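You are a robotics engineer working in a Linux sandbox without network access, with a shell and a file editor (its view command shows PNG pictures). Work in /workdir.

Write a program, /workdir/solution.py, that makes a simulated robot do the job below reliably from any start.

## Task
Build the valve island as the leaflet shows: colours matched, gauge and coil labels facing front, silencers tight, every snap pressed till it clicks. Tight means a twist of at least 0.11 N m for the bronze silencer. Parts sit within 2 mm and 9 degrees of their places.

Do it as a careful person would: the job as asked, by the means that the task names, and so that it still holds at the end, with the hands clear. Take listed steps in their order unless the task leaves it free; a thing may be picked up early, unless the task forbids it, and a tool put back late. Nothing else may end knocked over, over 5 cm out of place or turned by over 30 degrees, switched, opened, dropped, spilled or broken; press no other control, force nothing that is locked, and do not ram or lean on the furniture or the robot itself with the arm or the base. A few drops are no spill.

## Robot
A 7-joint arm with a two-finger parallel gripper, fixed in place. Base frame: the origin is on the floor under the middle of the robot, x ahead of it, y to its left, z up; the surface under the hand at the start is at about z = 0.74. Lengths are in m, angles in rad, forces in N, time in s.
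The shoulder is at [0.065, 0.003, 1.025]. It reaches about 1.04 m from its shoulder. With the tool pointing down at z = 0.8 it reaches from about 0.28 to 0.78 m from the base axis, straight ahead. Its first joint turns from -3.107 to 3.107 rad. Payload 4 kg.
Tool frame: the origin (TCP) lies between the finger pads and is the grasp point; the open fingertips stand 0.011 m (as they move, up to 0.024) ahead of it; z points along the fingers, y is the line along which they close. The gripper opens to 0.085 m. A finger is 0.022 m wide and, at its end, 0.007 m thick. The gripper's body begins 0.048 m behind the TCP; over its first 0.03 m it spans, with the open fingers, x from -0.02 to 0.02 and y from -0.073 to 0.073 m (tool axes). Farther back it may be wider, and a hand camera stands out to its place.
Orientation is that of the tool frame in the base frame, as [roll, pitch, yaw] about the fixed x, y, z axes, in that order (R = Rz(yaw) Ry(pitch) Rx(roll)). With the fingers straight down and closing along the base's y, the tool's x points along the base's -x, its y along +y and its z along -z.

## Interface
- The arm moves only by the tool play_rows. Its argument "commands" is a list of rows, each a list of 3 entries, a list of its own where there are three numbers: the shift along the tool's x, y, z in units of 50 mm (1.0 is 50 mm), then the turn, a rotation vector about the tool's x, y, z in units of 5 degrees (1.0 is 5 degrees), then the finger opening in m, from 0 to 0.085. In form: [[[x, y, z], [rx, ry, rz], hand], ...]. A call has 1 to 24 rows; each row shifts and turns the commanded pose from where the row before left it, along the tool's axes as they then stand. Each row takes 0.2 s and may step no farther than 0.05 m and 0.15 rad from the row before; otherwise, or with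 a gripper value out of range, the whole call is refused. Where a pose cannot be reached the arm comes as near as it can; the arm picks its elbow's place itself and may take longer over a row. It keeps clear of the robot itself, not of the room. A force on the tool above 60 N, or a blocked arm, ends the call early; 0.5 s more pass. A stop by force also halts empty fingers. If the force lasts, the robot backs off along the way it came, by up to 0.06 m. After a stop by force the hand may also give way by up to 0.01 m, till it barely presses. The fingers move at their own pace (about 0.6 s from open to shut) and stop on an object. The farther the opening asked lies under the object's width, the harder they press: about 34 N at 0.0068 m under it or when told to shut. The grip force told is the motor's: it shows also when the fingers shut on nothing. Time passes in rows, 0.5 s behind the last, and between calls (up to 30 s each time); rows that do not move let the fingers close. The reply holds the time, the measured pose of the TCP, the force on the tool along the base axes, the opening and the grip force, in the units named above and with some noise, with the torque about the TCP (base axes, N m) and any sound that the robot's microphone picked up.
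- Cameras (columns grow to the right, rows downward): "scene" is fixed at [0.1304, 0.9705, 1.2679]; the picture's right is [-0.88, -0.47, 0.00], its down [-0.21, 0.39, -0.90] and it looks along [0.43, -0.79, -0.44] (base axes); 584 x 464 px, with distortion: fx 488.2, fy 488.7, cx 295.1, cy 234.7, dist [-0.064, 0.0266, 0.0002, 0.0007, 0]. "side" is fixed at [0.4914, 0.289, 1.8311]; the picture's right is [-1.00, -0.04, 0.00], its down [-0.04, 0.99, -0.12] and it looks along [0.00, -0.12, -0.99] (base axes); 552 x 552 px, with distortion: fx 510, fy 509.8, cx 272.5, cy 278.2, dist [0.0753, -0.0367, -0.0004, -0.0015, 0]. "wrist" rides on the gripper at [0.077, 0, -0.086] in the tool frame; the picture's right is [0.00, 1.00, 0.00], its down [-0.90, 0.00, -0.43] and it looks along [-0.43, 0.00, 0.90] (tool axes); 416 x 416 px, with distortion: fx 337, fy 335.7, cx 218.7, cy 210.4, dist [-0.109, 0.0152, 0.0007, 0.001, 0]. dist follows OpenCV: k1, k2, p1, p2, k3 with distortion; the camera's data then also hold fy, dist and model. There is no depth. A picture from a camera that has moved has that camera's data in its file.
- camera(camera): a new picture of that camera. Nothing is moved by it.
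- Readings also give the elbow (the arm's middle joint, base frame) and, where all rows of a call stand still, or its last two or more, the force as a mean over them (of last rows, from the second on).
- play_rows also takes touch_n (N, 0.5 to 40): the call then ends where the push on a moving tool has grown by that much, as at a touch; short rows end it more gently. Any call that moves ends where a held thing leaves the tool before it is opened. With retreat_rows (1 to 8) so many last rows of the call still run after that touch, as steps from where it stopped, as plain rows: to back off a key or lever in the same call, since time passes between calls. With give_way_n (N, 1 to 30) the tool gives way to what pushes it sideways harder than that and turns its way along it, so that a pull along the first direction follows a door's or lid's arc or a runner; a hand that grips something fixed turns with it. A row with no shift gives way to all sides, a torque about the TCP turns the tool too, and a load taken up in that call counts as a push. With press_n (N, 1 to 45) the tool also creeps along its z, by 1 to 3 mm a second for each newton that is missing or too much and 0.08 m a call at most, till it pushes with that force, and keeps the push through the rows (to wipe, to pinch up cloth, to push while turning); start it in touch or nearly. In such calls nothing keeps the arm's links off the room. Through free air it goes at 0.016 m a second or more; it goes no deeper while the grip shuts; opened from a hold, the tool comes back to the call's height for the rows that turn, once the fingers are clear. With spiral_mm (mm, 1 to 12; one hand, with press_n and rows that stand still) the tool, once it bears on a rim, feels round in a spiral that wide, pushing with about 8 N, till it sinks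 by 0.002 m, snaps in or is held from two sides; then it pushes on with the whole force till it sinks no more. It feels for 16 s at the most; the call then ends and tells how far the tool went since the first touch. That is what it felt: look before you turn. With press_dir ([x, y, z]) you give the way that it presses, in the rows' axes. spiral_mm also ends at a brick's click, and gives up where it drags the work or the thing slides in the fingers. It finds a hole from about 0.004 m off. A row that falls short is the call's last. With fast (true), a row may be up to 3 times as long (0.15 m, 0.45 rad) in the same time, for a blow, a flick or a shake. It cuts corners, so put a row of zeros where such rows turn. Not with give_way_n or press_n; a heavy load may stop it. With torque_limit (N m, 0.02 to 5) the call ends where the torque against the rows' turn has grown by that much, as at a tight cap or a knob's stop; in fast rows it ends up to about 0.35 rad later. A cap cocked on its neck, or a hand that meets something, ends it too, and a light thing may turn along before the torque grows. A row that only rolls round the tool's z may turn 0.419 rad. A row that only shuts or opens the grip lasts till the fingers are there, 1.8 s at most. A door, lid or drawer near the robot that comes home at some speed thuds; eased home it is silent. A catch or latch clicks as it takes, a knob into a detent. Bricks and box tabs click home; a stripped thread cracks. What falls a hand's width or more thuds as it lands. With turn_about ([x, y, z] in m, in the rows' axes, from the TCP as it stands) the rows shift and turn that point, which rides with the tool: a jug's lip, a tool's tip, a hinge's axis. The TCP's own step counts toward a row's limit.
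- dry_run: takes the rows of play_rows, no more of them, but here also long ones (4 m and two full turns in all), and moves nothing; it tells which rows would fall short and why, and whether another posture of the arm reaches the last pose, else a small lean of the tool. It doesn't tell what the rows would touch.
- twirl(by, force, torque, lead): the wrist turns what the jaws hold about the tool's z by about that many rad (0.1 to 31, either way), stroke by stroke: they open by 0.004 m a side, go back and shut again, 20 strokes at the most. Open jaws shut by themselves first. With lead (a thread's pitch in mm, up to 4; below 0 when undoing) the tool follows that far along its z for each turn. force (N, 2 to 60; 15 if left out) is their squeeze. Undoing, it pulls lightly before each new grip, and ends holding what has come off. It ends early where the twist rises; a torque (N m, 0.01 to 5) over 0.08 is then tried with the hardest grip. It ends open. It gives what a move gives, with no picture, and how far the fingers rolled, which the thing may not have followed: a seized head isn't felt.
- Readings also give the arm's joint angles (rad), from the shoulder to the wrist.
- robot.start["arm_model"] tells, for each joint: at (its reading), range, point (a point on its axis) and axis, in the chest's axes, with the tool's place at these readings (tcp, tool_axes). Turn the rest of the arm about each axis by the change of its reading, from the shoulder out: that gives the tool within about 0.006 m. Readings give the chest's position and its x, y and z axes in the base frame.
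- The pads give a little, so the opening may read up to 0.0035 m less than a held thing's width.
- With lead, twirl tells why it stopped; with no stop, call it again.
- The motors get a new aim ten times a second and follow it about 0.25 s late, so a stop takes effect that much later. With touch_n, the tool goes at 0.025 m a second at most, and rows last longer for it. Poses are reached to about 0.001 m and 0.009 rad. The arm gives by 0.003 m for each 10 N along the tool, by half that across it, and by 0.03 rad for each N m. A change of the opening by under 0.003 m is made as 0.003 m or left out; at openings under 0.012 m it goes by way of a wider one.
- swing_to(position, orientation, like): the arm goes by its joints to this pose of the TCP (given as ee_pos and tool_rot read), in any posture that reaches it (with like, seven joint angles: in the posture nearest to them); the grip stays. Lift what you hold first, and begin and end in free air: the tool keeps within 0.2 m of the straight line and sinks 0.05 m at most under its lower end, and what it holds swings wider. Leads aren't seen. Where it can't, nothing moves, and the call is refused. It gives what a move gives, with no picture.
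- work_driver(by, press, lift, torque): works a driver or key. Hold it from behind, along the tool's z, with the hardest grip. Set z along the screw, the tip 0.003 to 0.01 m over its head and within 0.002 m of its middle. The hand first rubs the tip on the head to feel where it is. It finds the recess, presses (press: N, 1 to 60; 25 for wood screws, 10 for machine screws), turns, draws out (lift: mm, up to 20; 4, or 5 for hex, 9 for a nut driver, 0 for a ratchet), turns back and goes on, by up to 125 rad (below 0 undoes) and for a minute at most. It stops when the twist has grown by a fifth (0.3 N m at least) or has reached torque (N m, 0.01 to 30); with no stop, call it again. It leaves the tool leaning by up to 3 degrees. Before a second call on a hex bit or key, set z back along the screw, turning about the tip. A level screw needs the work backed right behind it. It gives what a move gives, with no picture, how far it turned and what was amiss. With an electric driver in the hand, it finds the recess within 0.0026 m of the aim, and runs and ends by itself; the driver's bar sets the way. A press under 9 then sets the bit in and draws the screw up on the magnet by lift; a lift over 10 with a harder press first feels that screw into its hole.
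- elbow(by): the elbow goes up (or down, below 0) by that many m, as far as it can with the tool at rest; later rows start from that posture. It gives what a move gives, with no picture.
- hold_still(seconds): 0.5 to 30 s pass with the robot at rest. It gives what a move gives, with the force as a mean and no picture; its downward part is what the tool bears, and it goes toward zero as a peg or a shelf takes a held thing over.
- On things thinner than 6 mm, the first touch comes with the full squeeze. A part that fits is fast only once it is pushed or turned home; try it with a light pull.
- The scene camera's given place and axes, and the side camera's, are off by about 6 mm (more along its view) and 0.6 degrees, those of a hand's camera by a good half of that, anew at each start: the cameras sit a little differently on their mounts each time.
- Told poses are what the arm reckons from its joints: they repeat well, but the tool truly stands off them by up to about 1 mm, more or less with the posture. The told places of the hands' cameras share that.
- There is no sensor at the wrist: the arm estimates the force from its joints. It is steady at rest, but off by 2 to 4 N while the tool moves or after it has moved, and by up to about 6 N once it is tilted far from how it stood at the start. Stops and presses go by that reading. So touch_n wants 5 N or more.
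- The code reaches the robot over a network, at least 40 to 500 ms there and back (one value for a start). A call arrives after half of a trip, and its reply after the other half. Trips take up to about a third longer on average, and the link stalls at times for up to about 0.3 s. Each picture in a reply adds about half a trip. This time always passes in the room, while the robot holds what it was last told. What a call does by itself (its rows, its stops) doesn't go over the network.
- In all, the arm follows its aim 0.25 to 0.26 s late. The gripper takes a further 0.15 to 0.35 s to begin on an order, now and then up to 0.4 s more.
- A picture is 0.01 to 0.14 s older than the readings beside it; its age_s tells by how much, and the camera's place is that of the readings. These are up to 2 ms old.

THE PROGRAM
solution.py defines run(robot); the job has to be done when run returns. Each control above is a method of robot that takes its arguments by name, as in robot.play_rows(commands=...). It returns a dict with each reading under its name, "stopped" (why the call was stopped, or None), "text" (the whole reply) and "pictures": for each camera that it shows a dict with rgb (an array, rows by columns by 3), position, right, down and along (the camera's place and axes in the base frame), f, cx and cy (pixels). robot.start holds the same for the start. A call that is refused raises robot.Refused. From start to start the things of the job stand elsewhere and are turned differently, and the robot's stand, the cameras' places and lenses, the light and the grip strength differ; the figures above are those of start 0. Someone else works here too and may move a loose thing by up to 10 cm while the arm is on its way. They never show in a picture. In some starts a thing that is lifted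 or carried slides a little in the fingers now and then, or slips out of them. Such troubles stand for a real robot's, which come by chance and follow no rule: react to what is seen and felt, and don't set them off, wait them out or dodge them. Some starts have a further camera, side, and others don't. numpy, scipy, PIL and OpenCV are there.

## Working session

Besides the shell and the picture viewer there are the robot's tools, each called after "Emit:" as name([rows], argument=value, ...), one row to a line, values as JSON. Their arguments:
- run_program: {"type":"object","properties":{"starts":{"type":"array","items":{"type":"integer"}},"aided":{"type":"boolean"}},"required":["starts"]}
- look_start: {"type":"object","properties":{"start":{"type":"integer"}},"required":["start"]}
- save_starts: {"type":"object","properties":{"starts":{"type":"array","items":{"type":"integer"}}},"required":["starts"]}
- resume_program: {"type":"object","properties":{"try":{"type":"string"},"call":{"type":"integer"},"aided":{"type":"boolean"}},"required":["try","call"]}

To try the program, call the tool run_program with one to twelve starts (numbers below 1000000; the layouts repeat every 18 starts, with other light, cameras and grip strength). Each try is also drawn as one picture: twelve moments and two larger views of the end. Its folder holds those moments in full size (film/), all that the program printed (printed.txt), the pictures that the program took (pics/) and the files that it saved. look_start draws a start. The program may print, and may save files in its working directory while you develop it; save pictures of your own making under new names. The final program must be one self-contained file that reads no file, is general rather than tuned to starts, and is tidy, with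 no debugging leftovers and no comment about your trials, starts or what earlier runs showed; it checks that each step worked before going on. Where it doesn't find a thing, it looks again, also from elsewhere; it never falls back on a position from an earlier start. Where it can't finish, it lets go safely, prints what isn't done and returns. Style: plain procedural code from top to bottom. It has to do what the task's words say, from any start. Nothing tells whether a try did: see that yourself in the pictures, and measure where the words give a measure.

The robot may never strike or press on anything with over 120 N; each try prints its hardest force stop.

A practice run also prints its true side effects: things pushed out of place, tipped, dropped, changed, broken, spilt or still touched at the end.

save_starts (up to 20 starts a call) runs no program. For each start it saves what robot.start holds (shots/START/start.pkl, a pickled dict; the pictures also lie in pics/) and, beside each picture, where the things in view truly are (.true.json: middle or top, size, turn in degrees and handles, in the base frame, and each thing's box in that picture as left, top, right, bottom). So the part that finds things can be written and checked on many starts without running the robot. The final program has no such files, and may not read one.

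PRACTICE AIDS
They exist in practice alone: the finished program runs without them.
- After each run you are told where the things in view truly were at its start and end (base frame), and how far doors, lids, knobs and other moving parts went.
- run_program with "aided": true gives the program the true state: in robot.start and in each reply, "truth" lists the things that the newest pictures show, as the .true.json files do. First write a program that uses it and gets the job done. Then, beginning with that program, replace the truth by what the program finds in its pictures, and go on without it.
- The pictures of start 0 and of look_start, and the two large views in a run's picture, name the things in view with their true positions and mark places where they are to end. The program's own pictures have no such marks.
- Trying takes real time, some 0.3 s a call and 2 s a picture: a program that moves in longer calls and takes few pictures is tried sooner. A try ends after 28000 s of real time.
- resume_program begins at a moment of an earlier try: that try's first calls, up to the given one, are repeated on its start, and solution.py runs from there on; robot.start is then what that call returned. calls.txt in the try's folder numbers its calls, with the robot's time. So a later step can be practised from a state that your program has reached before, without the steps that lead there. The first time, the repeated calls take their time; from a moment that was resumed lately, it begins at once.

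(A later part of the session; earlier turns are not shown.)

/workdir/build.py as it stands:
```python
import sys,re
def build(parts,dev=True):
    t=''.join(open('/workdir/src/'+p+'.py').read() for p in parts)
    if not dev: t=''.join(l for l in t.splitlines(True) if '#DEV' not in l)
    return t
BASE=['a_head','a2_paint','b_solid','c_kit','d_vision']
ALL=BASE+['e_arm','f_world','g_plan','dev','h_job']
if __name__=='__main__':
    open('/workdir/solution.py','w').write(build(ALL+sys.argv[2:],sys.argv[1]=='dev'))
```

```bash
cd /workdir && grep -c "resync" runs/048_*/log.txt; grep -h "pop" runs/048_*/log.txt; grep -h -B1 -A3 "bears more" runs/048_*/log.txt | grep -v "sank and bears\|grip" | cut -c1-150 | head -150
```

```text
runs/048_start55002/log.txt:1
runs/048_start55003/log.txt:0
runs/048_start55004/log.txt:0
runs/048_start55006/log.txt:0
runs/048_start55007/log.txt:0
runs/048_start55008/log.txt:1
[331s v25]     bears [ 0.4 -0.2  8.2] F [-4.  1.  7.] w 64.0 41.0  
[333s v25]     bears more [ 0.5 -0.2  8.2] F [-5.  0. 10.] w 64.0 41.6  
[338s v25]     spiral [-2.9 -0.3  2.1] F [-1.  0. -1.] w 64.0 41.1 {'the tool went since the first touch': [-0.0036, -0.0001, -0.006]} stop
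--
[512s v35]     bears [ 0.4 -0.2 34.9] F [-2.  2.  6.] w 24.0 36.8  
[514s v35]     bears more [ 0.9  0.1 34.9] F [-3.  1. 10.] w 24.0 36.4  
[521s v35]     spiral [ 0.2 -3.7  0.9] F [-2.  0. -2.] w 24.0 36.6 {'the tool went since the first touch': [-0.0009, -0.0037, -0.0342]} stop
--
[670s v45]     bears [ 0.2 -0.1 35.2] F [-3.  1.  7.] w 24.0 40.9  
[672s v45]     bears more [ 0.4 -0.1 35.1] F [-2.  1. 10.] w 24.0 40.5  
[678s v45]     spiral [0.5 2.5 0.1] F [ 1.  2. -1.] w 24.0 40.7 {'the tool went since the first touch': [0.0001, 0.0026, -0.0349]} stop
--
[1291s v69]     bears [-0.2 -0.  17.3] F [-4.  1.  7.] w 18.8 38.7  
[1292s v69]     bears more [-0.1 -0.1 17.2] F [-5.  1. 12.] w 18.8 38.5  
[1312s v69]     resync  F [-0. -1. -2.] w 18.8 38.5  stop
[1312s v69]     spiral [-4.4  2.5 14.7] F [-0. -1. -2.] w 18.8 38.5  stop
--
[1334s v71]     bears [ 0.1 -0.6 16.6] F [-4.  0.  7.] w 18.8 39.2  
[1336s v71]     bears more [ 0.2 -0.6 16.5] F [-5.  0. 10.] w 18.8 38.9  
[1349s v71]     spiral [-2.9  8.1 10.5] F [-2.  0. -1.] w 18.8 39.1 {'the tool went since the first touch': [-0.003, 0.0088, -0.0059]} stop
--
[1514s v81]     bears [-0.1  0.3 16.9] F [-5. -0.  8.] w 40.0 36.7  
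[1516s v81]     bears more [-0.1  0.2 16.9] F [-5. -1. 10.] w 40.0 37.1  
[1522s v81]     spiral [-3.2 -3.4  1.4] F [2. 1. 2.] w 40.0 36.4 {'the tool went since the first touch': [-0.0032, -0.0036, -0.0155]} stop
--
[109s v14]     bears [0.2 0.1 7.6] F [-4.  1.  7.] w 28.1 26.4  
[111s v14]     bears more [ 0.2 -0.   7.6] F [-5.  0. 11.] w 28.1 26.1  
[114s v14]     spiral [-0.8  1.9  1.5] F [-1.  1. -0.] w 28.1 25.6 {'the tool went since the first touch': [-0.0012, 0.002, -0.0061]} stop
--
[161s v18]     bears [0.5 0.3 7.4] F [-2. -1.  6.] w 28.1 28.0  
[163s v18]     bears more [0.5 0.3 7.3] F [-3. -2. 10.] w 28.1 27.5  
[168s v18]     spiral [-3.1 -2.   1.2] F [0. 0. 0.] w 28.1 27.2 {'the tool went since the first touch': [-0.0037, -0.0021, -0.006]} stop
--
[253s v25]     bears [0.8 0.4 8. ] F [-1.  0.  6.] w 63.8 28.3  
[255s v25]     bears more [0.9 0.4 8. ] F [-2.  0. 10.] w 63.8 28.4  
[261s v25]     spiral [-2.5  1.3  1.8] F [ 0. -1.  1.] w 63.8 27.9 {'the tool went since the first touch': [-0.0035, 0.001, -0.0064]} stop
--
[325s v30]     bears [-0.4  0.9  6.5] F [-3.  1.  5.] w 28.1 26.3  
[326s v30]     bears more [-0.5  0.9  6.5] F [-4.  1. 10.] w 28.1 26.9  
[333s v30]     spiral [-2.2  1.9  1.5] F [1. 1. 2.] w 28.1 26.3 {'the tool went since the first touch': [-0.0016, 0.001, -0.0049]} stop
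--
[377s v34]     bears [ 0.5 -0.3 35.2] F [-2. -1.  7.] w 23.9 26.8  
[379s v34]     bears more [ 0.8 -0.2 35.2] F [-3. -1. 10.] w 23.9 26.4  
[385s v34]     spiral [-1.2 -3.2  0.9] F [-1.  1.  1.] w 23.9 26.7 {'the tool went since the first touch': [-0.0022, -0.0032, -0.0342]} stop
--
[460s v41]     bears [ 0.6 -0.2 35. ] F [-2. -0.  8.] w 23.9 26.3  
[462s v41]     bears more [ 0.7 -0.  35. ] F [-2. -1. 10.] w 23.9 26.1  
[469s v41]     spiral [-1.9 -0.2  0.5] F [ 0. -2.  0.] w 23.9 26.3 {'the tool went since the first touch': [-0.0027, -0.0002, -0.0346]} stop
--
[507s v45]     bears [-0.3  0.1 35.3] F [-2.  0.  7.] w 23.9 25.8  
[509s v45]     bears more [ 0.2 -0.  35.3] F [-4.  0. 12.] w 23.9 26.5  
[514s v45]     spiral [ 1.5 -1.8  0.7] F [-0. -1.  1.] w 23.9 26.1 {'the tool went since the first touch': [0.0013, -0.0019, -0.0345]} stop
--
[553s v49]     bears [1.1 0.5 6.7] F [ 1. -0.  6.] w 16.7 24.4  
[554s v49]     bears more [1.5 0.6 6.6] F [-1. -1. 11.] w 16.7 24.0  
[560s v49]     spiral [-2.   1.9  0.4] F [ 0. -1. -0.] w 16.7 23.9 {'the tool went since the first touch': [-0.0037, 0.0014, -0.0063]} stop
--
[599s v53]     bears [0.8 0.3 7. ] F [0. 1. 8.] w 16.7 27.7  
[601s v53]     bears more [1.  0.3 6.9] F [ 0. -0. 11.] w 16.7 26.8  
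[606s v53]     spiral [-0.8 -3.5  0.3] F [1. 0. 1.] w 16.7 27.3 {'the tool went since the first touch': [-0.002, -0.0037, -0.0064]} stop
--
[648s v57]     bears [ 0.5 -0.2  6.7] F [-2.  0.  7.] w 16.7 28.4  
[650s v57]     bears more [ 0.9 -0.2  6.6] F [-2.  0. 11.] w 16.7 28.8  
[654s v57]     spiral [-1.4  2.   0.2] F [ 0.  0. -0.] w 16.7 28.4 {'the tool went since the first touch': [-0.0021, 0.0026, -0.0063]} stop
--
[698s v61]     bears [ 0.6 -0.1  6.7] F [-1. -0.  6.] w 16.7 26.5  
[700s v61]     bears more [ 1.4 -0.1  6.8] F [-1. -0. 11.] w 16.7 26.5  
[706s v61]     spiral [0.7 3.2 0.3] F [ 1. -2.  0.] w 16.7 26.1 {'the tool went since the first touch': [-0.0008, 0.0033, -0.0063]} stop
--
[1136s v77]     bears [ 0.3 -0.  17.5] F [-2. -1.  6.] w 18.6 29.8  
[1138s v77]     bears more [ 0.3  0.1 17.5] F [-3. -2. 11.] w 18.6 29.9  
[1143s v77]     spiral [-0.1  0.3  6.3] F [ 0. -2.  1.] w 18.6 30.0 {'the tool went since the first touch': [-0.0003, 0.0003, -0.0113]} stop
--
[1200s v82]     bears [-0.7  0.2 16.9] F [-3. -1.  7.] w 39.9 24.9  
[1202s v82]     bears more [-0.6  0.2 16.9] F [-4. -1. 10.] w 39.9 24.6  
[1206s v82]     spiral [-3.3  0.2  1.2] F [ 0. -2.  0.] w 39.9 24.3 {'the tool went since the first touch': [-0.0028, -0.0001, -0.0156]} stop
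--
[178s v19]     bears [-0.3 -0.1  8.2] F [-3. -0.  6.] w 64.0 39.5  
[180s v19]     bears more [-0.2 -0.1  8.1] F [-4.  0. 10.] w 64.0 39.6  
[183s v19]     spiral [ 1.7 -0.8  1.6] F [-0. -0.  2.] w 64.0 39.4 {'the tool went since the first touch': [0.0018, -0.0005, -0.0063]} stop
--
[319s v29]     bears [ 0.4 -0.1  8.2] F [-4. -1.  7.] w 64.0 39.6  
[320s v29]     bears more [ 0.5 -0.1  8.2] F [-5. -1. 10.] w 64.0 39.7  
[326s v29]     spiral [-1.2  3.5  1.8] F [-2. -0.  0.] w 64.0 39.6 {'the tool went since the first touch': [-0.0016, 0.0037, -0.0064]} stop
--
[499s v43]     bears [-0.1  0.3 35.2] F [-5.  0.  6.] w 24.0 35.7  
[500s v43]     bears more [ 0.1  0.3 35.2] F [-6.  1. 10.] w 24.0 35.9  
[507s v43]     spiral [ 1.5 -1.8  0.7] F [-2. -1. -0.] w 24.0 35.2 {'the tool went since the first touch': [0.0015, -0.0018, -0.0346]} stop
--
[583s v50]     bears [ 0.3 -0.   6.9] F [-3.  1.  8.] w 16.8 32.0  
[585s v50]     bears more [ 0.9 -0.4  6.7] F [-2.  0. 11.] w 16.8 32.5  
[590s v50]     spiral [ 0.1 -2.8  0.7] F [-1.  0.  1.] w 16.8 32.5 {'the tool went since the first touch': [-0.0007, -0.0025, -0.0061]} stop
--
[630s v54]     bears [0.9 0.1 6.5] F [-2. -0.  7.] w 16.4 32.7  
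[632s v54]     bears more [ 1.2 -0.2  6.2] F [-3.  0. 11.] w 16.4 32.6  
[633s v54]     spiral [ 0.2 -1.8  0. ] F [-2. -1.  0.] w 16.8 32.4 {'the tool went since the first touch': [0.0002, -0.0001, -0.0006]} stop
--
[672s v58]     bears [0.9 0.1 6.7] F [-4. -0.  7.] w 16.8 39.0  
[674s v58]     bears more [0.9 0.2 6.7] F [-4. -1. 11.] w 16.8 38.8  
[679s v58]     spiral [-2.2  0.5  0.4] F [-1. -0.  0.] w 16.8 38.4 {'the tool went since the first touch': [-0.0031, 0.0003, -0.0062]} stop
--
[714s v62]     bears [0.7 0.7 7.9] F [-5. -0.  6.] w 20.0 33.1  
[717s v62]     bears more [2.1 0.5 5.3] F [-4. -0.  9.] w 19.6 33.5  
[717s v62]     spiral [2.1 0.5 5.3] F [-4. -0.  9.] w 19.6 33.5  
[718s v63]   fed [2.3 0.3 5.4] tilt 0.4 limit 6.65
--
[1111s v75]     bears [ 0.4 -0.8 16.6] F [-4.  1.  7.] w 40.0 34.7  
[1113s v75]     bears more [ 0.5 -0.9 16.6] F [-6.  2. 11.] w 40.0 35.0  
[1119s v75]     spiral [-3.9  1.5  1.3] F [-2. -0.  1.] w 40.0 35.3 {'the tool went since the first touch': [-0.0042, 0.0025, -0.0155]} stop
--
[94s v13]     bears [-0.7  0.5  5.8] F [-4.  1.  6.] w 28.0 33.5  
[96s v13]     bears more [-0.8  0.5  5.7] F [-6.  1. 11.] w 28.0 33.2  
[106s v13]     spiral [-2.2  0.4  1.4] F [-0.  1.  2.] w 28.0 33.8 {'the tool went since the first touch': [-0.0016, 0.0, -0.0044]} stop
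--
[181s v20]     bears [-0.3  0.2  8.4] F [-2. -2.  6.] w 64.0 32.9  
[183s v20]     bears more [-0.2  0.2  8.4] F [-3. -2. 10.] w 64.0 33.3  
[186s v20]     spiral [-0.   2.7  2. ] F [-0. -0.  2.] w 64.0 33.1 {'the tool went since the first touch': [0.0002, 0.0025, -0.0065]} stop
--
[546s v46]     bears [ 1.1 -0.7  6.6] F [ 0. -1.  6.] w 16.8 30.0  
[547s v46]     bears more [ 1.3 -0.7  6.5] F [-1. -1. 11.] w 16.8 30.3  
[550s v46]     spiral [ 0.4 -3.   0.3] F [2. 0. 0.] w 16.8 30.5 {'the tool went since the first touch': [-0.0006, -0.0023, -0.0062]} stop
--
[726s v61]     bears [0.7 0.5 7.8] F [-2. -2.  7.] w 19.6 29.4  
[727s v61]     bears more [1.  0.7 7.8] F [-3. -3. 11.] w 19.6 29.1  
[740s v61]     spiral [-2.4  0.   5.2] F [-1.  0. -0.] w 19.6 29.2 {'the tool went since the first touch': [-0.0035, -0.0007, -0.0027]} stop
--
[1125s v74]     bears [-0.4 -0.4 17.6] F [0. 1. 6.] w 18.8 30.6  
[1126s v74]     bears more [-0.4 -0.4 17.5] F [-1.  0. 10.] w 18.8 29.7  
[1131s v74]     spiral [0.3 1.7 6.4] F [ 0. -1. -0.] w 18.4 30.4 {'the tool went since the first touch': [0.0008, 0.0022, -0.011]} stop
--
[1186s v79]     bears [ 0.1 -0.1 17.1] F [-1. -1.  6.] w 40.0 29.3  
[1188s v79]     bears more [ 0.2 -0.1 17.1] F [-2. -1. 11.] w 40.0 29.6  
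[1192s v79]     spiral [0.  1.  1.7] F [-2. -0.  3.] w 40.0 28.9 {'the tool went since the first touch': [0.0001, 0.0013, -0.0155]} stop
--
[285s v26]     bears [0.3 0.6 8. ] F [ 0. -1.  6.] w 64.0 26.3  
[286s v26]     bears more [0.3 0.6 8. ] F [0. 0. 9.] w 64.0 26.9  
[290s v26]     spiral [-0.7  2.4  1.8] F [ 2. -0. -1.] w 64.0 25.9 {'the tool went since the first touch': [-0.0011, 0.0022, -0.0062]} stop
--
[348s v31]     bears [ 0.2 -0.1  7.9] F [2. 1. 5.] w 27.9 26.0  
[350s v31]     bears more [ 0.3 -0.1  7.8] F [ 0.  0. 10.] w 27.9 26.1  
[354s v31]     spiral [-2.1 -2.7  2.1] F [3. 0. 1.] w 27.9 26.6 {'the tool went since the first touch': [-0.0024, -0.0026, -0.0058]} stop
--
[474s v41]     bears [-0.2  0.5 34.9] F [-0. -0.  7.] w 23.9 27.3  
[479s v41]     bears more [-0.1  1.9 -0. ] F [-1.  3. 11.] w 23.9 27.4  
[479s v41]     spiral [-0.1  1.9 -0. ] F [-1.  3. 11.] w 23.9 27.4  
[480s v42]   fed [ 0.   1.9 -0.1] tilt 0.2 limit 31.0
--
[518s v45]     bears [ 0.4 -0.3 34.9] F [ 0. -1.  7.] w 23.9 24.9  
[519s v45]     bears more [ 0.8 -0.2 34.9] F [-1. -1. 10.] w 23.9 24.8  
[526s v45]     spiral [-1.7  2.5 14.6] F [3. 2. 0.] w 23.9 25.1 {'the tool went since the first touch': [-0.0024, 0.0027, -0.0204]} stop
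```

```bash
cd /workdir && grep -B2 -A2 resync runs/048_start55008/log.txt | cut -c1-170; sed -n '/== coil on the green/,/== red cap/p' runs/048_start55008/log.txt | grep -v "eased\|  down\| shut\|before\| aim" | cut -c1-190 | head -70
```

```text
[296s v30]     bears [-0.5  1.   6.1] F [-4.  1.  7.] w 64.0 33.2  
[298s v30]     bears more [-0.6  1.   6. ] F [-5. -0. 10.] w 64.0 33.3  
[316s v30]     resync  F [ 2. -2.  3.] w 64.0 33.8  stop
[316s v30]     spiral [-1.6  0.6  1.2] F [ 2. -2.  3.] w 64.0 33.8  stop
[318s v31]   grip 1.01 [-0.   0.1 -0.1] [-0.1  0.2  0.1] w 0.064 [1.01 0.92 0.91 0.17 0.04 0.77 0.12]
[465s v44] == coil on the green valve
[465s v44]   plan coil 2 [ 0.4818 -0.0017  0.7542] cost 1.5 w36 tip [ 0. -5. 18.] h68 l-0 o48 -> home h90 l0 o48
[470s v45]   twins [1.73 1.2  1.46 0.87]
[470s v45]   plan coil 2 [ 0.4812 -0.0012  0.7542] cost 1.4 w36 tip [ 0. -5. 18.] h67 l-0 o48 -> home h90 l0 o48
[478s v45]    .  stopped in row 1: the held thing left the tool; the commanded pose is now the measured one w 0.0264 [0.4813, -0.0016, 0.8064]
[478s v45] TROUBLE coil on the green valve it slipped out of the fingers 
[482s v45] == coil on the green valve
[487s v46]   found coil 2 [ 0.4751 -0.0003  0.7521] up [1. 0. 0.] yaw 173 e/c/s 0.59 0.85 1.00
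[487s v46]   plan coil 2 [ 0.4751 -0.0003  0.7521] cost 10.2 w36 tip [-3. -5. 12.] h64 l-30 o48 -> (array([ 0.5 , -0.2 ,  0.74]), array([0., 0., 1.])) h45 l60 o48
[495s v47]   label -0.12 [0.02 0.08]
[500s v48]   label 0.7 [0.09 0.13]
[500s v48]   plan coil 2 [ 0.4753 -0.0005  0.7521] cost 10.2 w36 tip [-3. -5. 12.] h65 l-30 o48 -> (array([ 0.5 , -0.2 ,  0.74]), array([0., 0., 1.])) h45 l60 o48
[508s v49]   label -0.1 [-0.    0.06]
[513s v50]   label 0.7 [0.09 0.13]
[513s v50]   plan coil 2 [ 0.4751 -0.0005  0.7521] cost 10.2 w36 tip [-3. -5. 12.] h65 l-30 o48 -> (array([ 0.5 , -0.2 ,  0.74]), array([0., 0., 1.])) h45 l60 o48
[520s v51]   label -0.11 [0.   0.08]
[525s v52]   label 0.7 [0.11 0.13]
[525s v52]   plan coil 2 [ 0.4751 -0.0005  0.7521] cost 10.2 w36 tip [-3. -5. 12.] h66 l-30 o48 -> (array([ 0.5 , -0.2 ,  0.74]), array([0., 0., 1.])) h45 l60 o48
[532s v53]   label -0.1 [0.   0.06]
[537s v54]   label 0.71 [0.1  0.13]
[537s v54]   plan coil 2 [ 0.4751 -0.0005  0.7521] cost 10.2 w36 tip [-3. -5. 12.] h65 l-30 o48 -> (array([ 0.5 , -0.2 ,  0.74]), array([0., 0., 1.])) h45 l60 o48
[545s v55]   label -0.11 [0.01 0.07]
[550s v56]   label 0.71 [0.11 0.14]
[550s v56]   plan coil 2 [ 0.4751 -0.0005  0.7521] cost 10.2 w36 tip [-3. -5. 12.] h65 l-30 o48 -> (array([ 0.5 , -0.2 ,  0.74]), array([0., 0., 1.])) h45 l60 o48
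[557s v57]   label -0.1 [-0.    0.05]
[562s v58]   label 0.7 [0.1  0.14]
[562s v58] TROUBLE coil on the green valve no way to take it was found 
[566s v58] == coil on the blue valve
[566s v58]   plan coil 4 [ 0.4453 -0.0765  0.7542] cost 0.9 w24 tip [ 0. -0. 13.] h-16 l-0 o36 -> home h0 l-0 o36
[573s v59]   lost coil 2 [0.475  0.0019 0.7521] e/c/s 0.46 0.96 1.00
[573s v59]   found coil 2 [ 0.4822 -0.0085  0.758 ] up [ 0.  1. -0.] yaw -23 e/c/s 0.60 0.96 1.00
[573s v59]   twins [1.93 1.14 1.34 1.03]
[573s v59]   plan coil 4 [ 0.4451 -0.0785  0.7542] cost 0.4 w24 tip [ 0. -0. 13.] h-15 l-0 o36 -> home h0 l-0 o36
[588s v60]   grip 1.33 [-0.4 -0.  -0.2] [ 0.  -0.1 -0.1] w 0.024 [1.33 1.25 0.73 0.41 0.24 1.14 0.76]
[588s v60] MISS coil on the blue valve [-0.7956 -1.879   0.    ]
[595s v60]     touch [-0.3 -0.3 35.4] F [ 0. -0.  0.] w 24.0 31.8  stop
[597s v60]     bears [-0.1 -0.2 35.4] F [-2. -1.  6.] w 24.0 31.9  
[598s v60]     bears more [ 0.2 -0.1 35.3] F [-3. -1. 10.] w 24.0 31.8  
[602s v60]    .  stopped in row 6: it sank and bears again, or is held from two sides; the commanded pose is now the measured one w 0.024 [0.5714, 0.1573, 0.8315]
[602s v60]     spiral [0.3 1.5 0.7] F [ 2. -0.  0.] w 24.0 31.6 {'the tool went since the first touch': [0.0, 0.0016, -0.0346]} stop
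[603s v61]   grip 1.14 [ 0.   0.1 -0. ] [-0. -0. -0.] w 0.024 [1.14 1.06 0.83 0.61 0.49 0.89 0.69]
[603s v61]   fed [1.3 1.5 0.7] tilt 1.4 limit 35.0
[611s v62]   check e/c/s 0.75 0.89 0.87 [ 0.1 -0.3 -0.2] [ 0.3 -0.7  0.1]
[611s v62] == coil on the green valve
[611s v62]   plan coil 2 [ 0.4822 -0.0085  0.758 ] cost 9.4 w24 tip [ 0. -6. 10.] h67 l45 o36 -> (array([ 0.54, -0.05,  0.74]), array([0., 0., 1.])) h-45 l-45 o36
[618s v63]   lost coil 2 [ 0.4845 -0.0073  0.758 ] e/c/s 0.20 0.75 1.00
[625s v64]   found coil 2 [ 0.4827 -0.0036  0.758 ] up [0. 1. 0.] yaw -24 e/c/s 0.65 0.87 1.00
[625s v64]   plan coil 2 [ 0.4827 -0.0036  0.758 ] cost 10.3 w24 tip [ 0. -6. 10.] h-114 l-45 o36 -> (array([ 0.54, -0.06,  0.74]), array([0., 0., 1.])) h90 l45 o36
[634s v65]   lost holder 1 [0.7149 0.4503 0.7521] e/c/s 0.13 -0.77 0.82
[634s v65]   lost silencer 1 [0.7155 0.4794 0.781 ] e/c/s 0.11 -0.67 1.00
[634s v65]   lost silencer 2 [0.7133 0.4208 0.781 ] e/c/s 0.02 -0.95 1.00
[634s v65]   lost coil 2 [ 0.4801 -0.0044  0.758 ] e/c/s 0.32 0.23 1.00
[634s v65]   found coil 2 [0.4766 0.0001 0.7542] up [-0.  0. -1.] yaw 67 e/c/s 0.95 0.72 1.00
[634s v65]   label -0.14 [0.15 0.05]
[645s v66]   label 0.71 [0.19 0.72]
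[645s v66]   plan coil 2 [0.4766 0.0001 0.7542] cost 1.9 w24 tip [ 0. -0. 13.] h-23 l0 o36 -> home h0 l-0 o33
[653s v67]   plan coil 2 [0.4766 0.0008 0.7542] cost 1.5 w24 tip [ 0. -0. 13.] h-23 l0 o36 -> home h0 l-0 o33
[662s v67]    .  stopped in row 3: the held thing left the tool; the commanded pose is now the measured one w 0.0137 [0.4818, -0.0009, 0.8502]
[662s v67] TROUBLE coil on the green valve it slipped out of the fingers 
[664s v67] == coil on the green valve
[668s v68]   found coil 2 [ 0.4665 -0.0542  0.7521] up [-1.  0.  0.] yaw -49 e/c/s 0.91 0.93 1.00
[668s v68]   plan coil 2 [ 0.4665 -0.0542  0.7521] cost 10.9 w36 tip [ 2. -5. 12.] h-128 l-45 o48 -> (array([ 0.54, -0.07,  0.74]), array([0., 0., 1.])) h-90 l45 o48
[678s v69]   label -0.1 [0.07 0.13]
[688s v70]   label 0.71 [0.48 0.14]
[688s v70]   plan coil 2 [ 0.4665 -0.0547  0.7521] cost 10.7 w36 tip [ 2. -5. 12.] h-128 l-45 o48 -> (array([ 0.54, -0.07,  0.74]), array([0., 0., 1.])) h-90 l45 o48
[700s v71]   lost green cap [0.5051 0.1226 0.747 ] e/c/s 0.52 0.54 1.00
[700s v71]   found green cap [0.5051 0.1224 0.747 ] up [-0. -0.  1.] yaw 2 e/c/s 0.56 0.55 1.00
[700s v71]   plan coil 2 [ 0.4665 -0.0547  0.7521] cost 10.5 w36 tip [ 2. -5. 12.] h-128 l-45 o48 -> (array([ 0.54, -0.07,  0.74]), array([0., 0., 1.])) h-90 l45 o48
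[717s v72]   grip 1.28 [-0.2  0.2 -0.1] [ 0.3  0.2 -0.2] w 0.036 [1.28 1.19 1.17 1.13 1.08 1.09 1.02]
[725s v72]     set down [-0.  -0.3 -0.7] F [ 1. -1.  4.] w 36.0 31.6  
```

```bash
cd /workdir && python build.py final && cp solution.py cand_049_final.py && md5sum solution.py && wc -l solution.py && awk 'length>125' solution.py | wc -l; grep -n "DEV\|log(\|tell(\|dev_\|open(\|pickle" solution.py; python -m pyflakes solution.py 2>/dev/null; diff cand_031_final.py solution.py
```

```text
3e5764c43d927c135e0f2ef9f1a9ef7e  solution.py
1863 solution.py
0
730:        hit &= np.abs(np.log(shaded(paint, normal)[:, None] / PAINTS[like])).max(2).min(1) < 0.55
751:    level = np.log(colour.mean(2) + 0.02).astype(np.float32)
767:                expected = np.log(paint.mean())
825:        level = np.abs(np.log(np.where(face[1][:, None], PAINT_TOP[face[0]], PAINT_SIDE[face[0]]))).max(1)
959:        slope = np.gradient(np.log(sample(view["rgb"], pixels).mean(2) + 5), axis=1)
1636a1637,1646
> def feel_round():
>     """Feels for the hole with the held part; returns whether it sank.
> 
>     A search that runs out leaves the arm aiming to one side, and a stop by touch brings its aim back to the tool."""
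>     stopped = press_down(10, slant=0, spiral_mm=5)["stopped"]
>     if not stopped:
>         lower_to(raised(STATE["tool"], -12 * MM), 5, 1 * MM)
>     return "sank" in str(stopped)
> 
> 
1640c1650
<     Where it meets a rim it feels round. That can turn it in the fingers, so a picture then tells how it stands."""
---
>     On a rim it is pushed a little harder and then feels round. That can turn it, so a picture tells how it stands."""
1650c1660,1661
<         if "sank" in str(press_down(10, slant=0, spiral_mm=5)["stopped"]):
---
>         sink(11)
>         if (STATE["tool"] - tool)[2, 3] > limit and feel_round():
1832,1834c1843,1846
<         for below in [s for s in seats if s["part"] is seat["on"] and STATE["pops"] > pops]:
<             print(f"{below['name'].capitalize()}: it came loose.")
<             below["part"]["fixed"], below["part"] = False, None
---
>         for touched in [s for s in seats if s["part"] and (s is seat or s["part"] is seat["on"])]:
>             if STATE["pops"] > pops and KINDS[touched["kind"]]["push"]:
>                 print(f"{touched['name'].capitalize()}: it may have come loose.")
>                 touched["part"]["fixed"], touched["part"] = False, None
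```

```bash
cd /workdir && sed -n '44,400p' src/f_world.py
```

```text
LABELS = {"plate": (pose([0, 0, 17 * MM]), [("SPARE", 20, -2.3, 2.3)]),
          "coil": (pose([0, -22.8 * MM, 14 * MM], [90 * DEG, 0, 0]), [("24 V", 12.4, 0.4, 5), ("DC", 8.8, -5.3, -0.7)])}


def list_things():
    """Everything of the job, large things first; none has a pose until it is seen."""
    listed = [("rail", "rail", "alloy", rail_shape()), ("leaflet", "leaflet", "white", leaflet_shape())]
    listed += [(f"{c} valve", "valve", c, valve_shape(c)) for c in COLOURS]
    listed += [(f"holder {k}", "holder", "white", holder_shape()) for k in (1, 2)]
    listed += [(f"silencer {k}", "silencer", "bronze", silencer_shape()) for k in (1, 2)]
    listed += [("gauge", "gauge", "black", gauge_shape()), ("blanking plate", "plate", "black", plate_shape())]
    listed += [(f"coil {k}", "coil", "black", coil_shape()) for k in (1, 2, 3, 4)]
    listed += [("fitting", "fitting", "white", fitting_shape())]
    listed += [(f"{c} cap", "cap", c, cap_shape(c)) for c in COLOURS]
    return {name: {"name": name, "kind": kind, "paint": paint, "shape": s, "pose": None, "sure": False,
                   "fixed": kind not in KINDS, "fallen": False, "unread": False, "last": None, "seen_at": 0, "misses": []}
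            for name, kind, paint, s in listed}


def known(*but):
    """The things whose place is sure, but for the given ones."""
    return [t for t in STATE["things"].values() if t["sure"] and all(t["name"] != b["name"] for b in but)]


def middle_of(thing):
    return carry_points(thing["pose"], thing["shape"]["middle"])


def on_rail(x, y, z):
    return STATE["things"]["rail"]["pose"] @ pose(np.array([x, y, z]) * MM)


def resting(s, side, heading, place):
    """The pose of a shape that lies on one side, with its middle over the place."""
    tip = Rotation.align_vectors([DOWN], [side])[0].as_rotvec()
    a = pose(turn=[0, 0, heading]) @ pose(turn=tip)
    offset = carry_points(a, s["middle"])
    offset[2] = carry_points(a, s["corners"])[:, 2].min()
    return placed(a, place - offset)


def on_work_area(points):
    """Whether points lie on the part of the bench where the kit can be."""
    local = carry_points(inverse(on_rail(0, 0, 0)), points)
    return ((np.abs(local[..., 0]) < 0.64) & (local[..., 1] < 0.33) & (points[..., 0] > STATE["edge"])
            & (np.linalg.norm(points[..., :2] - STATE["shoulder"][:2], axis=-1) < 0.98))


GRID = 4


def grid_rays(view):
    rows, columns = view["rgb"].shape[:2]
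    pixels = np.stack(np.meshgrid(np.arange(0, columns, GRID), np.arange(0, rows, GRID)), -1) + (GRID - 1) / 2
    return pixels, rays_of(view, pixels)


def cover_of(view, things, like=None):
    """The pixels that the things cover, with a margin; given a paint, only those where they look like it."""
    pixels, rays = grid_rays(view)
    parts = [cast(things, view["pose"][:3, 3], bundle) for bundle in np.array_split(rays, 8)]
    depth, paint, normal = (np.concatenate(column) for column in zip(*parts))
    hit = np.isfinite(depth)
    if like:
        hit &= np.abs(np.log(shaded(paint, normal)[:, None] / PAINTS[like])).max(2).min(1) < 0.55
    hit = hit.reshape(pixels.shape[:2]).astype(np.uint8)
    hit = cv2.resize(hit, view["rgb"].shape[1::-1], interpolation=cv2.INTER_NEAREST)
    return cv2.dilate(hit, np.ones((7, 7), np.uint8)) > 0


def weigh_colours(view):
    """Rates each pixel from -100 to 100 for each paint, as a face that looks sideways and as one that looks up."""
    pixels, _ = grid_rays(view)
    size = view["rgb"].shape[1::-1]
    view["area"] = np.ones(size[::-1], bool)
    if STATE["things"]["rail"]["sure"]:
        area = on_work_area(on_level(view, pixels, STATE["bench"])).reshape(pixels.shape[:2])
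        view["area"] = cv2.resize(area.astype(np.uint8), size, interpolation=cv2.INTER_NEAREST) > 0
    bare = view["area"] & ~cover_of(view, view["hand"] + known())
    if bare.mean() < 0.03:
        bare[:] = True
    colour = view["rgb"] / np.median(view["rgb"][bare], 0)
    view["colour"] = colour.astype(np.float32)
    tint = (colour - colour.mean(2, keepdims=True)) / (colour.sum(2, keepdims=True) + 0.3)
    strength = np.linalg.norm(tint, axis=2)
    level = np.log(colour.mean(2) + 0.02).astype(np.float32)
    shade = np.zeros_like(level)
    for band in (0.35, 0.2):
        bench = (bare & (strength < 0.05) & (np.abs(level - shade) < band)).astype(np.float32)
        total, share = (cv2.resize(cv2.GaussianBlur(m[::GRID, ::GRID], (0, 0), 7), size) for m in (bench * level, bench))
        shade = total / (share + 0.01)
    level = level - shade
    coloured = np.clip((strength - 0.07) / 0.03, 0, 1)
    gains = np.zeros((len(PAINTS), 2, *level.shape), np.int8)
    for k, faces in enumerate(zip(PAINT_SIDE, PAINT_TOP)):
        for up, paint in enumerate(faces):
            own = (paint - paint.mean()) / (paint.sum() + 0.3)
            if np.linalg.norm(own) > 0.1:
                along = tint @ unit(own)
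                gain = np.clip(np.minimum((along - 0.075) / 0.04, (along / (strength + 1e-6) - 0.88) / 0.05), -1, 1)
            else:
                expected = np.log(paint.mean())
                beyond = np.sign(expected) * level - min(abs(expected) / 3, 0.35)
                gain = np.clip(beyond / 0.12, -1, 1) * min(1, abs(expected) / 0.7) * (1 - coloured) - coloured
            gains[k, up] = np.round(100 * gain)
    view["gains"] = gains


def take_view():
    """A picture of the hand camera, taken at rest."""
    take_reading(STATE["robot"].hold_still(seconds=0.5))
    reply = STATE["robot"].camera(camera="wrist")
    listen(reply)
    STATE["pictures"] += 1
    DEV["cam"] = reply  #DEV
    picture = reply["pictures"]["wrist"]
    view = make_view(picture)
    view["tool"] = STATE["tool"]
    view["pose"] = view["tool"] @ STATE["camera"]
    view["hand"] = [{"shape": hand_shape(STATE["width"]), "pose": view["tool"]}]
    dev_keep(picture, view)  #DEV
    weigh_colours(view)
    return view


def visible_skin(thing, view, others, most=400):
    """Points of the thing's skin that the camera sees: their places, areas and faces, and the share seen."""
    s, a, eye = thing["shape"], thing["pose"], view["pose"][:3, 3]
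    points, normals = carry_points(a, s["skin"]), s["skin_normal"] @ a[:3, :3].T
    facing = np.sum(unit(eye - points) * normals, 1)
    index = np.flatnonzero(facing > 0.1)
    stride = 1 + len(index) // most
    index = index[::stride]
    rays, distance = unit(points[index] - eye), np.linalg.norm(points[index] - eye, axis=1)
    own = cast([thing], eye, rays)[0] > distance - 0.03 * MM
    index, rays, distance = index[own], rays[own], distance[own]
    area = s["skin_area"][index] * facing[index] * stride
    seen = inside_picture(view, project(view, points[index]), 2) & (cast(others, eye, rays)[0] > distance - 1 * MM)
    index = index[seen]
    face = s["skin_paint"][index], (normals[index, 2] > 0.5).astype(int)
    return points[index], area[seen], face, area[seen].sum() / max(area.sum(), 1e-12)


def gains_at(view, gains, face, points):
    """The ratings, from -1 to 1, of the pixels at points; a face is a paint and whether it looks up."""
    pixels = project(view, points)
    inside = inside_picture(view, pixels, 0)
    column, row = np.where(inside[..., None], pixels + 0.5, 0).astype(int).T
    return gains[face[0], face[1], row.T, column.T] * inside / 100


def in_sight(thing, view):
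    return inside_picture(view, project(view, middle_of(thing)), -0.5 * thing["shape"]["radius"] * view["lens"][0, 0]
                          / np.linalg.norm(middle_of(thing) - view["pose"][:3, 3]))


def colour_match(thing, views, others):
    """How well the pictures have the thing's colours, from -1 to 1, and the largest share of it that one shows."""
    gain, total, best = 0.0, 1e-9, 0.0
    for view in views:
        points, area, face, share = visible_skin(thing, view, view["hand"] + others)
        level = np.abs(np.log(np.where(face[1][:, None], PAINT_TOP[face[0]], PAINT_SIDE[face[0]]))).max(1)
        gain += np.sum(area * gains_at(view, view["gains"], face, points))
        total += np.sum(area * np.minimum(level / 0.7, 1))
        best = max(best, share)
    return gain / total, best


FLAT = [6 * MM, 6 * MM, 0.02 * MM, 1e-4, 1e-4, 0.15]
SEATED = [1.2 * MM, 1.2 * MM, 3 * MM, 0.05, 0.05, 0.1]
FREE = [5 * MM, 5 * MM, 5 * MM, 0.2, 0.2, 0.2]


def neighbours(thing, reach=0.12):
    centre = middle_of(thing)
    return [t for t in known(thing) if np.linalg.norm(middle_of(t) - centre) < t["shape"]["radius"] + reach]


def clearest_first(views, thing, others):
    return sorted(views, key=lambda v: -visible_skin(thing, v, v["hand"] + others, 60)[3] ** 2
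                  / np.linalg.norm(v["pose"][:3, 3] - middle_of(thing)))


def assess(thing, at, views, spread=FLAT):
    """Fits the thing to the pictures from a first pose, and rates the fit by edges and colours.

    A white part that has fallen throws its shadow on the things round it, and on the bright rail it shows less."""
    trial, pale = dict(thing, pose=at), thing["fallen"] and thing["paint"] == "white"
    others = [dict(t, shadowed=pale) for t in neighbours(trial)]
    views = [v for v in views if in_sight(trial, v)]
    if len(views) > 3:
        views = clearest_first(views, trial, others)[:3]
    trial["edges"] = refine(trial, views, others, spread, reaches=(5, 3, 1.5) if spread is FLAT else (10, 6, 3, 1.5))
    trial["colours"], trial["seen"] = colour_match(trial, views, others)
    if pale and middle_of(trial)[2] > STATE["bench"] + RAIL_TOP * MM:
        trial.update(edges=trial["edges"] + 0.12, colours=trial["colours"] + 0.2)
    trial["merit"] = trial["edges"] + trial["colours"]
    return trial


def is_convincing(trial):
    return trial["seen"] > 0.45 and trial["edges"] > 0.5 and trial["colours"] > 0.3 and trial["merit"] > 1.1


def collides(trial):
    """Whether a thing at this pose would lie within another."""
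    points = carry_points(trial["pose"], trial["shape"]["skin"] - 2.5 * MM * trial["shape"]["skin_normal"])
    return any(np.mean(distance_to(t["shape"], carry_points(inverse(t["pose"]), points)) < 0) > 0.05
               for t in neighbours(trial, trial["shape"]["radius"])
               if "stand" not in KINDS[trial["kind"]] or t["kind"] != "holder")


def guesses_at(thing, view, pixel, level):
    """The most likely poses of a thing that lies on a level and shows at a pixel."""
    s, kind, gains = thing["shape"], KINDS[thing["kind"]], view["gains"] * view["free"]
    steps = np.linspace(-1, 1, 13) * min(0.85 * s["radius"], 25 * MM)
    shifts = np.array([(x, y, 0) for x in steps for y in steps])
    guesses = []
    for side in kind["rests"] if thing["fallen"] else kind["rests"][:kind["usual"]]:
        height = carry_points(resting(s, side, 0, np.zeros(3)), s["middle"])[2]
        stand = kind.get("stand", 0) * MM * (side == DOWN)
        place = on_level(view, [pixel], level + stand + 1.3 * height)[0] - 1.3 * height * UP
        headings = [0] if kind["round"] and side in (DOWN, TOP) else np.arange(24) * 15 * DEG
        scored = []
        for heading in headings:
            a = resting(s, side, heading, place)
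            points, area, face, _ = visible_skin({"shape": s, "pose": a}, view, [], 200)
            score = gains_at(view, gains, face, points + shifts[:, None]) @ area
            scored.append((score.max(), pose(shifts[score.argmax()]) @ a))
        guesses += [g for k, g in enumerate(scored) if g[0] >= max(scored[k - 1][0], scored[(k + 1) % len(scored)][0])]
    guesses.sort(key=lambda g: -g[0])
    return [a for score, a in guesses[:5] if score > max(0, 0.6 * guesses[0][0])]


def blobs_of(view, paint, free, level):
    """Patches of a paint among the free pixels: their area in square metres, their middle pixel and their place."""
    gain = view["gains"][PAINT_INDEX[paint]]
    patch = ((gain[1] > 30) & free).astype(np.uint8)
    count, _, stats, centres = cv2.connectedComponentsWithStats(cv2.morphologyEx(patch, cv2.MORPH_OPEN, np.ones((3, 3))))
    if count < 2:
        return []
    places = on_level(view, centres[1:], level)
    areas = stats[1:, 4] * (np.linalg.norm(places - view["pose"][:3, 3], axis=1) / view["lens"][0, 0]) ** 2
    return [b for b in zip(areas, centres[1:], places) if b[0] > 40 * MM ** 2]


def find_rail(views):
    """The rail is known by its red and its blue label, four stations apart; returns whether it was found."""
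    rail, level = STATE["things"]["rail"], STATE["bench"] + RAIL_TOP * MM
    red, blue = ([b[2] for v in views for b in blobs_of(v, c, ~cover_of(v, v["hand"]), level) if b[0] < 900 * MM ** 2]
                 for c in ("red", "blue"))
    best = (0.3, None)
    for a, b in [(a, b) for a in red for b in blue if abs(np.linalg.norm(a - b) - 0.184) < 0.012]:
        guess = pose((a + b) / 2, [0, 0, np.arctan2(*(b - a)[1::-1])]) @ pose([0, 40 * MM, -RAIL_TOP * MM])
        best = max(best, (colour_match(dict(rail, pose=guess), views, [])[0], guess), key=lambda g: g[0])
    rail["pose"], rail["sure"] = best[1], best[1] is not None
    if rail["sure"]:
        refine(rail, [v for v in views if in_sight(rail, v)], [], FLAT, reaches=(8, 5, 3))
    return rail["sure"]


def calibrate(views):
    """Finds the camera's true place on the tool and the rail's pose from views of the rail; returns whether they suffice."""
    rail, marks = STATE["things"]["rail"], []
    for view in views:
        trial = dict(rail)
        if refine(trial, [view], [], [8 * MM] * 3 + [0.015] * 3, reaches=(12, 8, 5, 3, 2)) > 0.5:
            marks.append(edge_marks(view, trial, [], 1.5))
    if len(marks) < 4:
        return False
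    first = rail["pose"]

    def unpack(x):
        return CAMERA_ON_TOOL @ pose(x[:3], x[3:6]), pose(x[6:9]) @ first @ pose(turn=[0, 0, x[9]])

    def errors(x):
        camera, a = unpack(x)
        return np.concatenate([mark_errors(m, pose(x[10 + 3 * k:13 + 3 * k]) @ a, m["view"]["tool"] @ camera)
                               for k, m in enumerate(marks)])

    spread = np.array([4 * MM] * 3 + [0.008] * 3 + [20 * MM] * 3 + [0.1] + [0.03 * MM] * 3 * len(marks))
    x = np.zeros(len(spread))
    for tolerance in (10, 3, 1, 1):
        x = settle(errors, np.concatenate([m["weight"] for m in marks]), spread, x, tolerance)
    STATE["camera"], rail["pose"] = unpack(x)
    STATE["bench"] = rail["pose"][2, 3]
    log("cal", len(marks), x[:6], rail["pose"][:3, 3], turn_of(rail["pose"]) / DEG, np.median(np.abs(errors(x))))  #DEV
    return True


def find_edge(views):
    """Finds how near to the robot the bench begins: along its edge the brightness jumps."""
    x, y = np.meshgrid(np.arange(160, 280) * MM, np.arange(-350, 550, 10) * MM)
    jumps = 0
    for view in views:
        pixels = project(view, np.stack([x, y, STATE["bench"] + 0 * x], -1))
        slope = np.gradient(np.log(sample(view["rgb"], pixels).mean(2) + 5), axis=1)
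        jumps += np.sum(np.minimum(np.abs(slope), 0.1) * inside_picture(view, pixels, 3), 0)
    STATE["edge"] = x[0, np.argmax(jumps)] + 3 * MM
    log("edge", STATE["edge"])  #DEV


def find_leaflet(views):
    """The leaflet stands behind the rail: a white strip with bare bench before it and at its ends."""
    leaflet = STATE["things"]["leaflet"]
    strip = np.arange(-205, 206, 10)
    white = [(x, 0.57 * z - 1, z) for x in strip for z in (6, 12)]
    white += [(x, 0.57 * z, z) for x in (-204, 204) for z in range(20, 90, 6)]
    bare = [(x, y, 0) for x in strip for y in (-6, -14)]
    bare += [(x, 0.57 * z, z) for x in (-222, 222) for z in range(20, 90, 6)]
    points, sign = np.array(white + bare) * MM, np.array([1] * len(white) + [-1] * len(bare))
    shifts = np.array([(x, y, 0) for x in np.arange(-350, 351, 14) for y in np.arange(130, 381, 7)]) * MM
    maps = [(v, v["gains"] * ~cover_of(v, v["hand"] + known(leaflet))) for v in views]
    best = (-np.inf, None)
    for heading in np.arange(-24, 25, 2) * DEG:
        spread = carry_points(on_rail(0, 0, 0), carry_points(pose(turn=[0, 0, heading]), points) + shifts[:, None])
        score = sum(gains_at(v, gains, (PAINT_INDEX["white"], 1), spread) @ sign for v, gains in maps)
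        best = max(best, (score.max(), on_rail(0, 0, 0) @ pose(shifts[score.argmax()], [0, 0, heading])), key=lambda g: g[0])
    leaflet["pose"], leaflet["sure"] = best[1], True
    refine(leaflet, views, known(leaflet), FLAT, reaches=(8, 5, 3))


def accept(trial):
    """Takes a fit as the pose of a thing that was looked for."""
    thing = STATE["things"][trial["name"]]
    dev_accept(thing, trial)  #DEV
    thing.update(pose=trial["pose"], sure=True, seen_at=STATE["pictures"],
                 unread=thing["kind"] == "plate" or thing["kind"] == "coil" and thing["fallen"])


def claim_patches(views, wanted, paint):
    """Gives the patches of a paint that no known thing explains to the wanted things that fit them."""
    tried = []
    for view in views:
        view["free"] = view["area"] & ~cover_of(view, view["hand"] + known())
    while any(t["paint"] == paint for t in wanted):
        blobs = [(k, *b) for k, v in enumerate(views) for b in blobs_of(v, paint, v["free"], STATE["bench"] + 15 * MM)]
        blobs = [b for b in blobs if sum(np.linalg.norm(b[3] - p) < 12 * MM for _, p in tried) < 2
                 and all(k != b[0] or np.linalg.norm(b[3] - p) > 5 * MM for k, p in tried)]
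        if not blobs or len(tried) > 30:
            return
        k, area, pixel, place = max(blobs, key=lambda b: b[1])
        tried.append((k, place))
        near = [t for t in wanted if t["paint"] == paint and t["shape"]["radius"] ** 2 > area / 5
                and (not t["sure"] or np.linalg.norm(middle_of(t) - place) < 0.14)]
        near = {t["kind"]: t for t in sorted(near, key=lambda t: (not t["sure"], t["fallen"]))}
        trials = [assess(t, a, views) for t in near.values() for a in guesses_at(t, views[k], pixel, STATE["bench"])]
        if trials and 0.9 < max(t["merit"] for t in trials) < 1.6:
            rough = max(trials, key=lambda t: t["merit"])
            view = clearest_first(views, rough, neighbours(rough))[0]
            guesses = guesses_at(rough, view, project(view, middle_of(rough)), STATE["bench"])
            trials += [assess(rough, a, views) for a in guesses]
        trials = [t for t in trials
                  if is_convincing(t) and (not t["sure"] or t["seen"] > 0.8 and t["merit"] > 1.4) and not collides(t)]
        if trials:
            best = max(trials, key=lambda t: t["merit"] + 10 * t["shape"]["radius"])
            accept(best)
```

```bash
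cd /workdir && sed -n '400,600p' src/f_world.py; grep -c "no way to take" runs/0[234]*/printed.txt | grep -v ":0"
```

```text
            accept(best)
            wanted[:] = [t for t in wanted if t["name"] != best["name"]]
            for view in views:
                view["free"] &= ~cover_of(view, [best])


def lose(thing, fallen=False):
    """Gives up a thing's pose, so that it is looked for anew."""
    thing.update(last=middle_of(thing), pose=None, sure=False, fallen=thing["fallen"] or fallen)


def update_world(views):
    """Confirms the loose things that the pictures should show, and looks for those that are missing or may have moved."""
    wanted = []
    for thing in [t for t in STATE["things"].values() if not t["fixed"]]:
        if thing["pose"] is not None and any(in_sight(thing, v) for v in views):
            trial = assess(thing, thing["pose"], views)
            if is_convincing(trial):
                better = trial if trial["seen"] > 0.7 else thing
                thing.update(pose=better["pose"], sure=True, seen_at=STATE["pictures"])
                continue
            if trial["seen"] > 0.6:
                dev_lost(thing, trial)  #DEV
                thing["sure"] = False
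                if trial["colours"] < -0.3:
                    lose(thing)
        wanted.append(thing)
    for paint in ["bronze"] + COLOURS + ["black", "white"]:
        claim_patches(views, wanted, paint)


def levels_under(view, pixel, heights):
    """The heights of the surfaces on which a thing that shows at a pixel may lie."""
    places = np.vstack([on_level(view, [pixel], STATE["bench"] + z * MM) for z in range(8, 104, 6)])
    x, y = cells_of(places).T
    gap = places[:, 2] - heights[y, x]
    over_bench = (heights[y, x] - STATE["bench"])[(gap > 0) & (gap < 30 * MM)]
    return STATE["bench"] + 6 * MM * np.unique(np.round(over_bench / (6 * MM)))


def sheet(half_width, half_depth):
    """Level points round the origin, one for each square mm."""
    x, y = np.meshgrid(np.arange(-half_width, half_width + 1), np.arange(-half_depth, half_depth + 1))
    return np.stack([x, y, 0 * x], -1) * MM


def outlines(image):
    return np.tanh((cv2.GaussianBlur(image, (0, 0), 0.8) - cv2.GaussianBlur(image, (0, 0), 2.5)) / 0.08)


def guesses_on_rail(thing, views, heights):
    """The likeliest poses of a part that lies on the rail, by its outline in the pictures redrawn as if from above."""
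    s, drawing, guesses = thing["shape"], 0, []
    places = carry_points(on_rail(0, 0, RAIL_TOP + 9), sheet(205, 75))
    x, y = cells_of(places.reshape(-1, 3)).T
    bare = heights[y, x].reshape(places.shape[:2]) < places[..., 2]
    for view in views:
        pixels = project(view, places)
        drawing += outlines(sample(view["colour"], pixels)) * (bare & inside_picture(view, pixels, 3))[..., None]
    for heading in np.arange(24) * 15 * DEG:
        lying = resting(s, FRONT, heading, np.zeros(3))
        paint = cast([{"shape": s, "pose": lying}], 10 * UP, unit(sheet(27, 27).reshape(-1, 3) - 10 * UP))[1]
        pattern = outlines(PAINT_TOP[paint].reshape(55, 55, 3).astype(np.float32))
        _, score, _, (x, y) = cv2.minMaxLoc(cv2.matchTemplate(drawing, pattern, cv2.TM_CCORR))
        guesses.append((score, on_rail(x - 205 + 27, y - 75 + 27, RAIL_TOP) @ lying))
    return [a for _, a in sorted(guesses, key=lambda g: -g[0])[:4]]


def fallen_guesses(thing, views):
    """Yields groups of poses in which a fallen part may lie: one for each unexplained patch of its colour."""
    paint, heights, blobs = "blue" if thing["paint"] == "white" else thing["paint"], height_map(1, thing), []
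    for view in views:
        view["free"] = view["area"] & ~cover_of(view, view["hand"]) & ~cover_of(view, known(), paint)
        blobs += [(view, *blob) for blob in blobs_of(view, paint, view["free"], STATE["bench"] + 15 * MM)]
    for view, _, pixel, _ in sorted(blobs, key=lambda b: -b[1])[:6]:
        yield [a for level in levels_under(view, pixel, heights) for a in guesses_at(thing, view, pixel, level)]
    if thing["paint"] == "white":
        yield guesses_on_rail(thing, views, heights)


def find_fallen(thing, views):
    """Looks for a part in any pose, also on top of other things."""
    thing["fallen"], trials = True, []
    for guesses in fallen_guesses(thing, views):
        rough = [assess(thing, guess, views, FREE) for guess in guesses]
        trials += [assess(thing, t["pose"], views, FREE) for t in rough if t["merit"] > 0.4]
        trials = [t for t in trials if is_convincing(t) and not collides(t)]
        if any(t["merit"] > 1.5 for t in trials):
            break
    if trials:
        accept(max(trials, key=lambda t: t["merit"]))


def tell_from_twins(thing, views):
    """A coil looks much the same when it is turned, and a cap when it is turned over: takes the pose that fits best."""
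    twins = []
    if thing["kind"] == "coil" and not thing["fallen"]:
        twins = [pose(turn=[0, 0, k * 90 * DEG]) for k in range(4)]
    if thing["kind"] == "cap" and thing["fallen"]:
        twins = [pose(), pose(2 * thing["shape"]["middle"], [np.pi, 0, 0])]
    if twins:
        trials = [assess(thing, thing["pose"] @ twin, views) for twin in twins]
        log("  twins", np.round([t["merit"] for t in trials], 2))  #DEV
        thing["pose"] = max(trials, key=lambda t: t["merit"])["pose"]


def read_label(thing, view):
    """Turns a part's pose round if its label reads upside down; returns whether the label was legible."""
    frame, lines = LABELS[thing["kind"]]
    text = np.zeros((120, 200), np.float32)
    for words, width, low, high in lines:
        letters = np.zeros((200, 600), np.uint8)
        cv2.putText(letters, words, (10, 150), cv2.FONT_HERSHEY_SIMPLEX, 4, 255, 14)
        left, top, columns, rows = cv2.boundingRect(letters)
        patch = text[round(60 - 8 * high):round(60 - 8 * low), round(100 - 4 * width):round(100 + 4 * width)]
        patch[:] = cv2.resize(letters[top:top + rows, left:left + columns], patch.shape[::-1], interpolation=cv2.INTER_AREA)
    left, top, columns, rows = cv2.boundingRect(text.astype(np.uint8))
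    text = cv2.Sobel(cv2.GaussianBlur(text, (0, 0), 3), cv2.CV_32F, 1, 0)
    text = text[top - 4:top + rows + 4, left - 4:left + columns + 4]
    x, y = np.meshgrid(np.arange(-columns / 2 - 14, columns / 2 + 14), np.arange(rows / 2 + 16, -rows / 2 - 16, -1))
    points, poses, scores = np.stack([x, y, 0 * x], -1) * MM / 8, [], []
    for turn in (0, np.pi):
        label = thing["pose"] @ frame @ pose(turn=[0, 0, turn])
        ink = -sample(view["rgb"], project(view, carry_points(label, points))).mean(2)
        poses.append(label @ inverse(frame))
        scores.append(cv2.matchTemplate(cv2.Sobel(ink, cv2.CV_32F, 1, 0), text, cv2.TM_CCOEFF_NORMED).max())
    facing = unit(view["pose"][:3, 3] - label[:3, 3]) @ label[:3, 2]
    DEV["label"] = (facing, np.linalg.norm(view["pose"][:3, 3] - label[:3, 3]), scores)  #DEV
    log("  label", round(facing, 2), np.round(scores, 2))  #DEV
    legible = facing > 0.3 and max(scores) > 0.35 and np.ptp(scores) > 0.15
    if legible:
        thing["pose"] = poses[np.argmax(scores)]
    return legible


runs/023_start20015/printed.txt:1
runs/048_start55008/printed.txt:1
```

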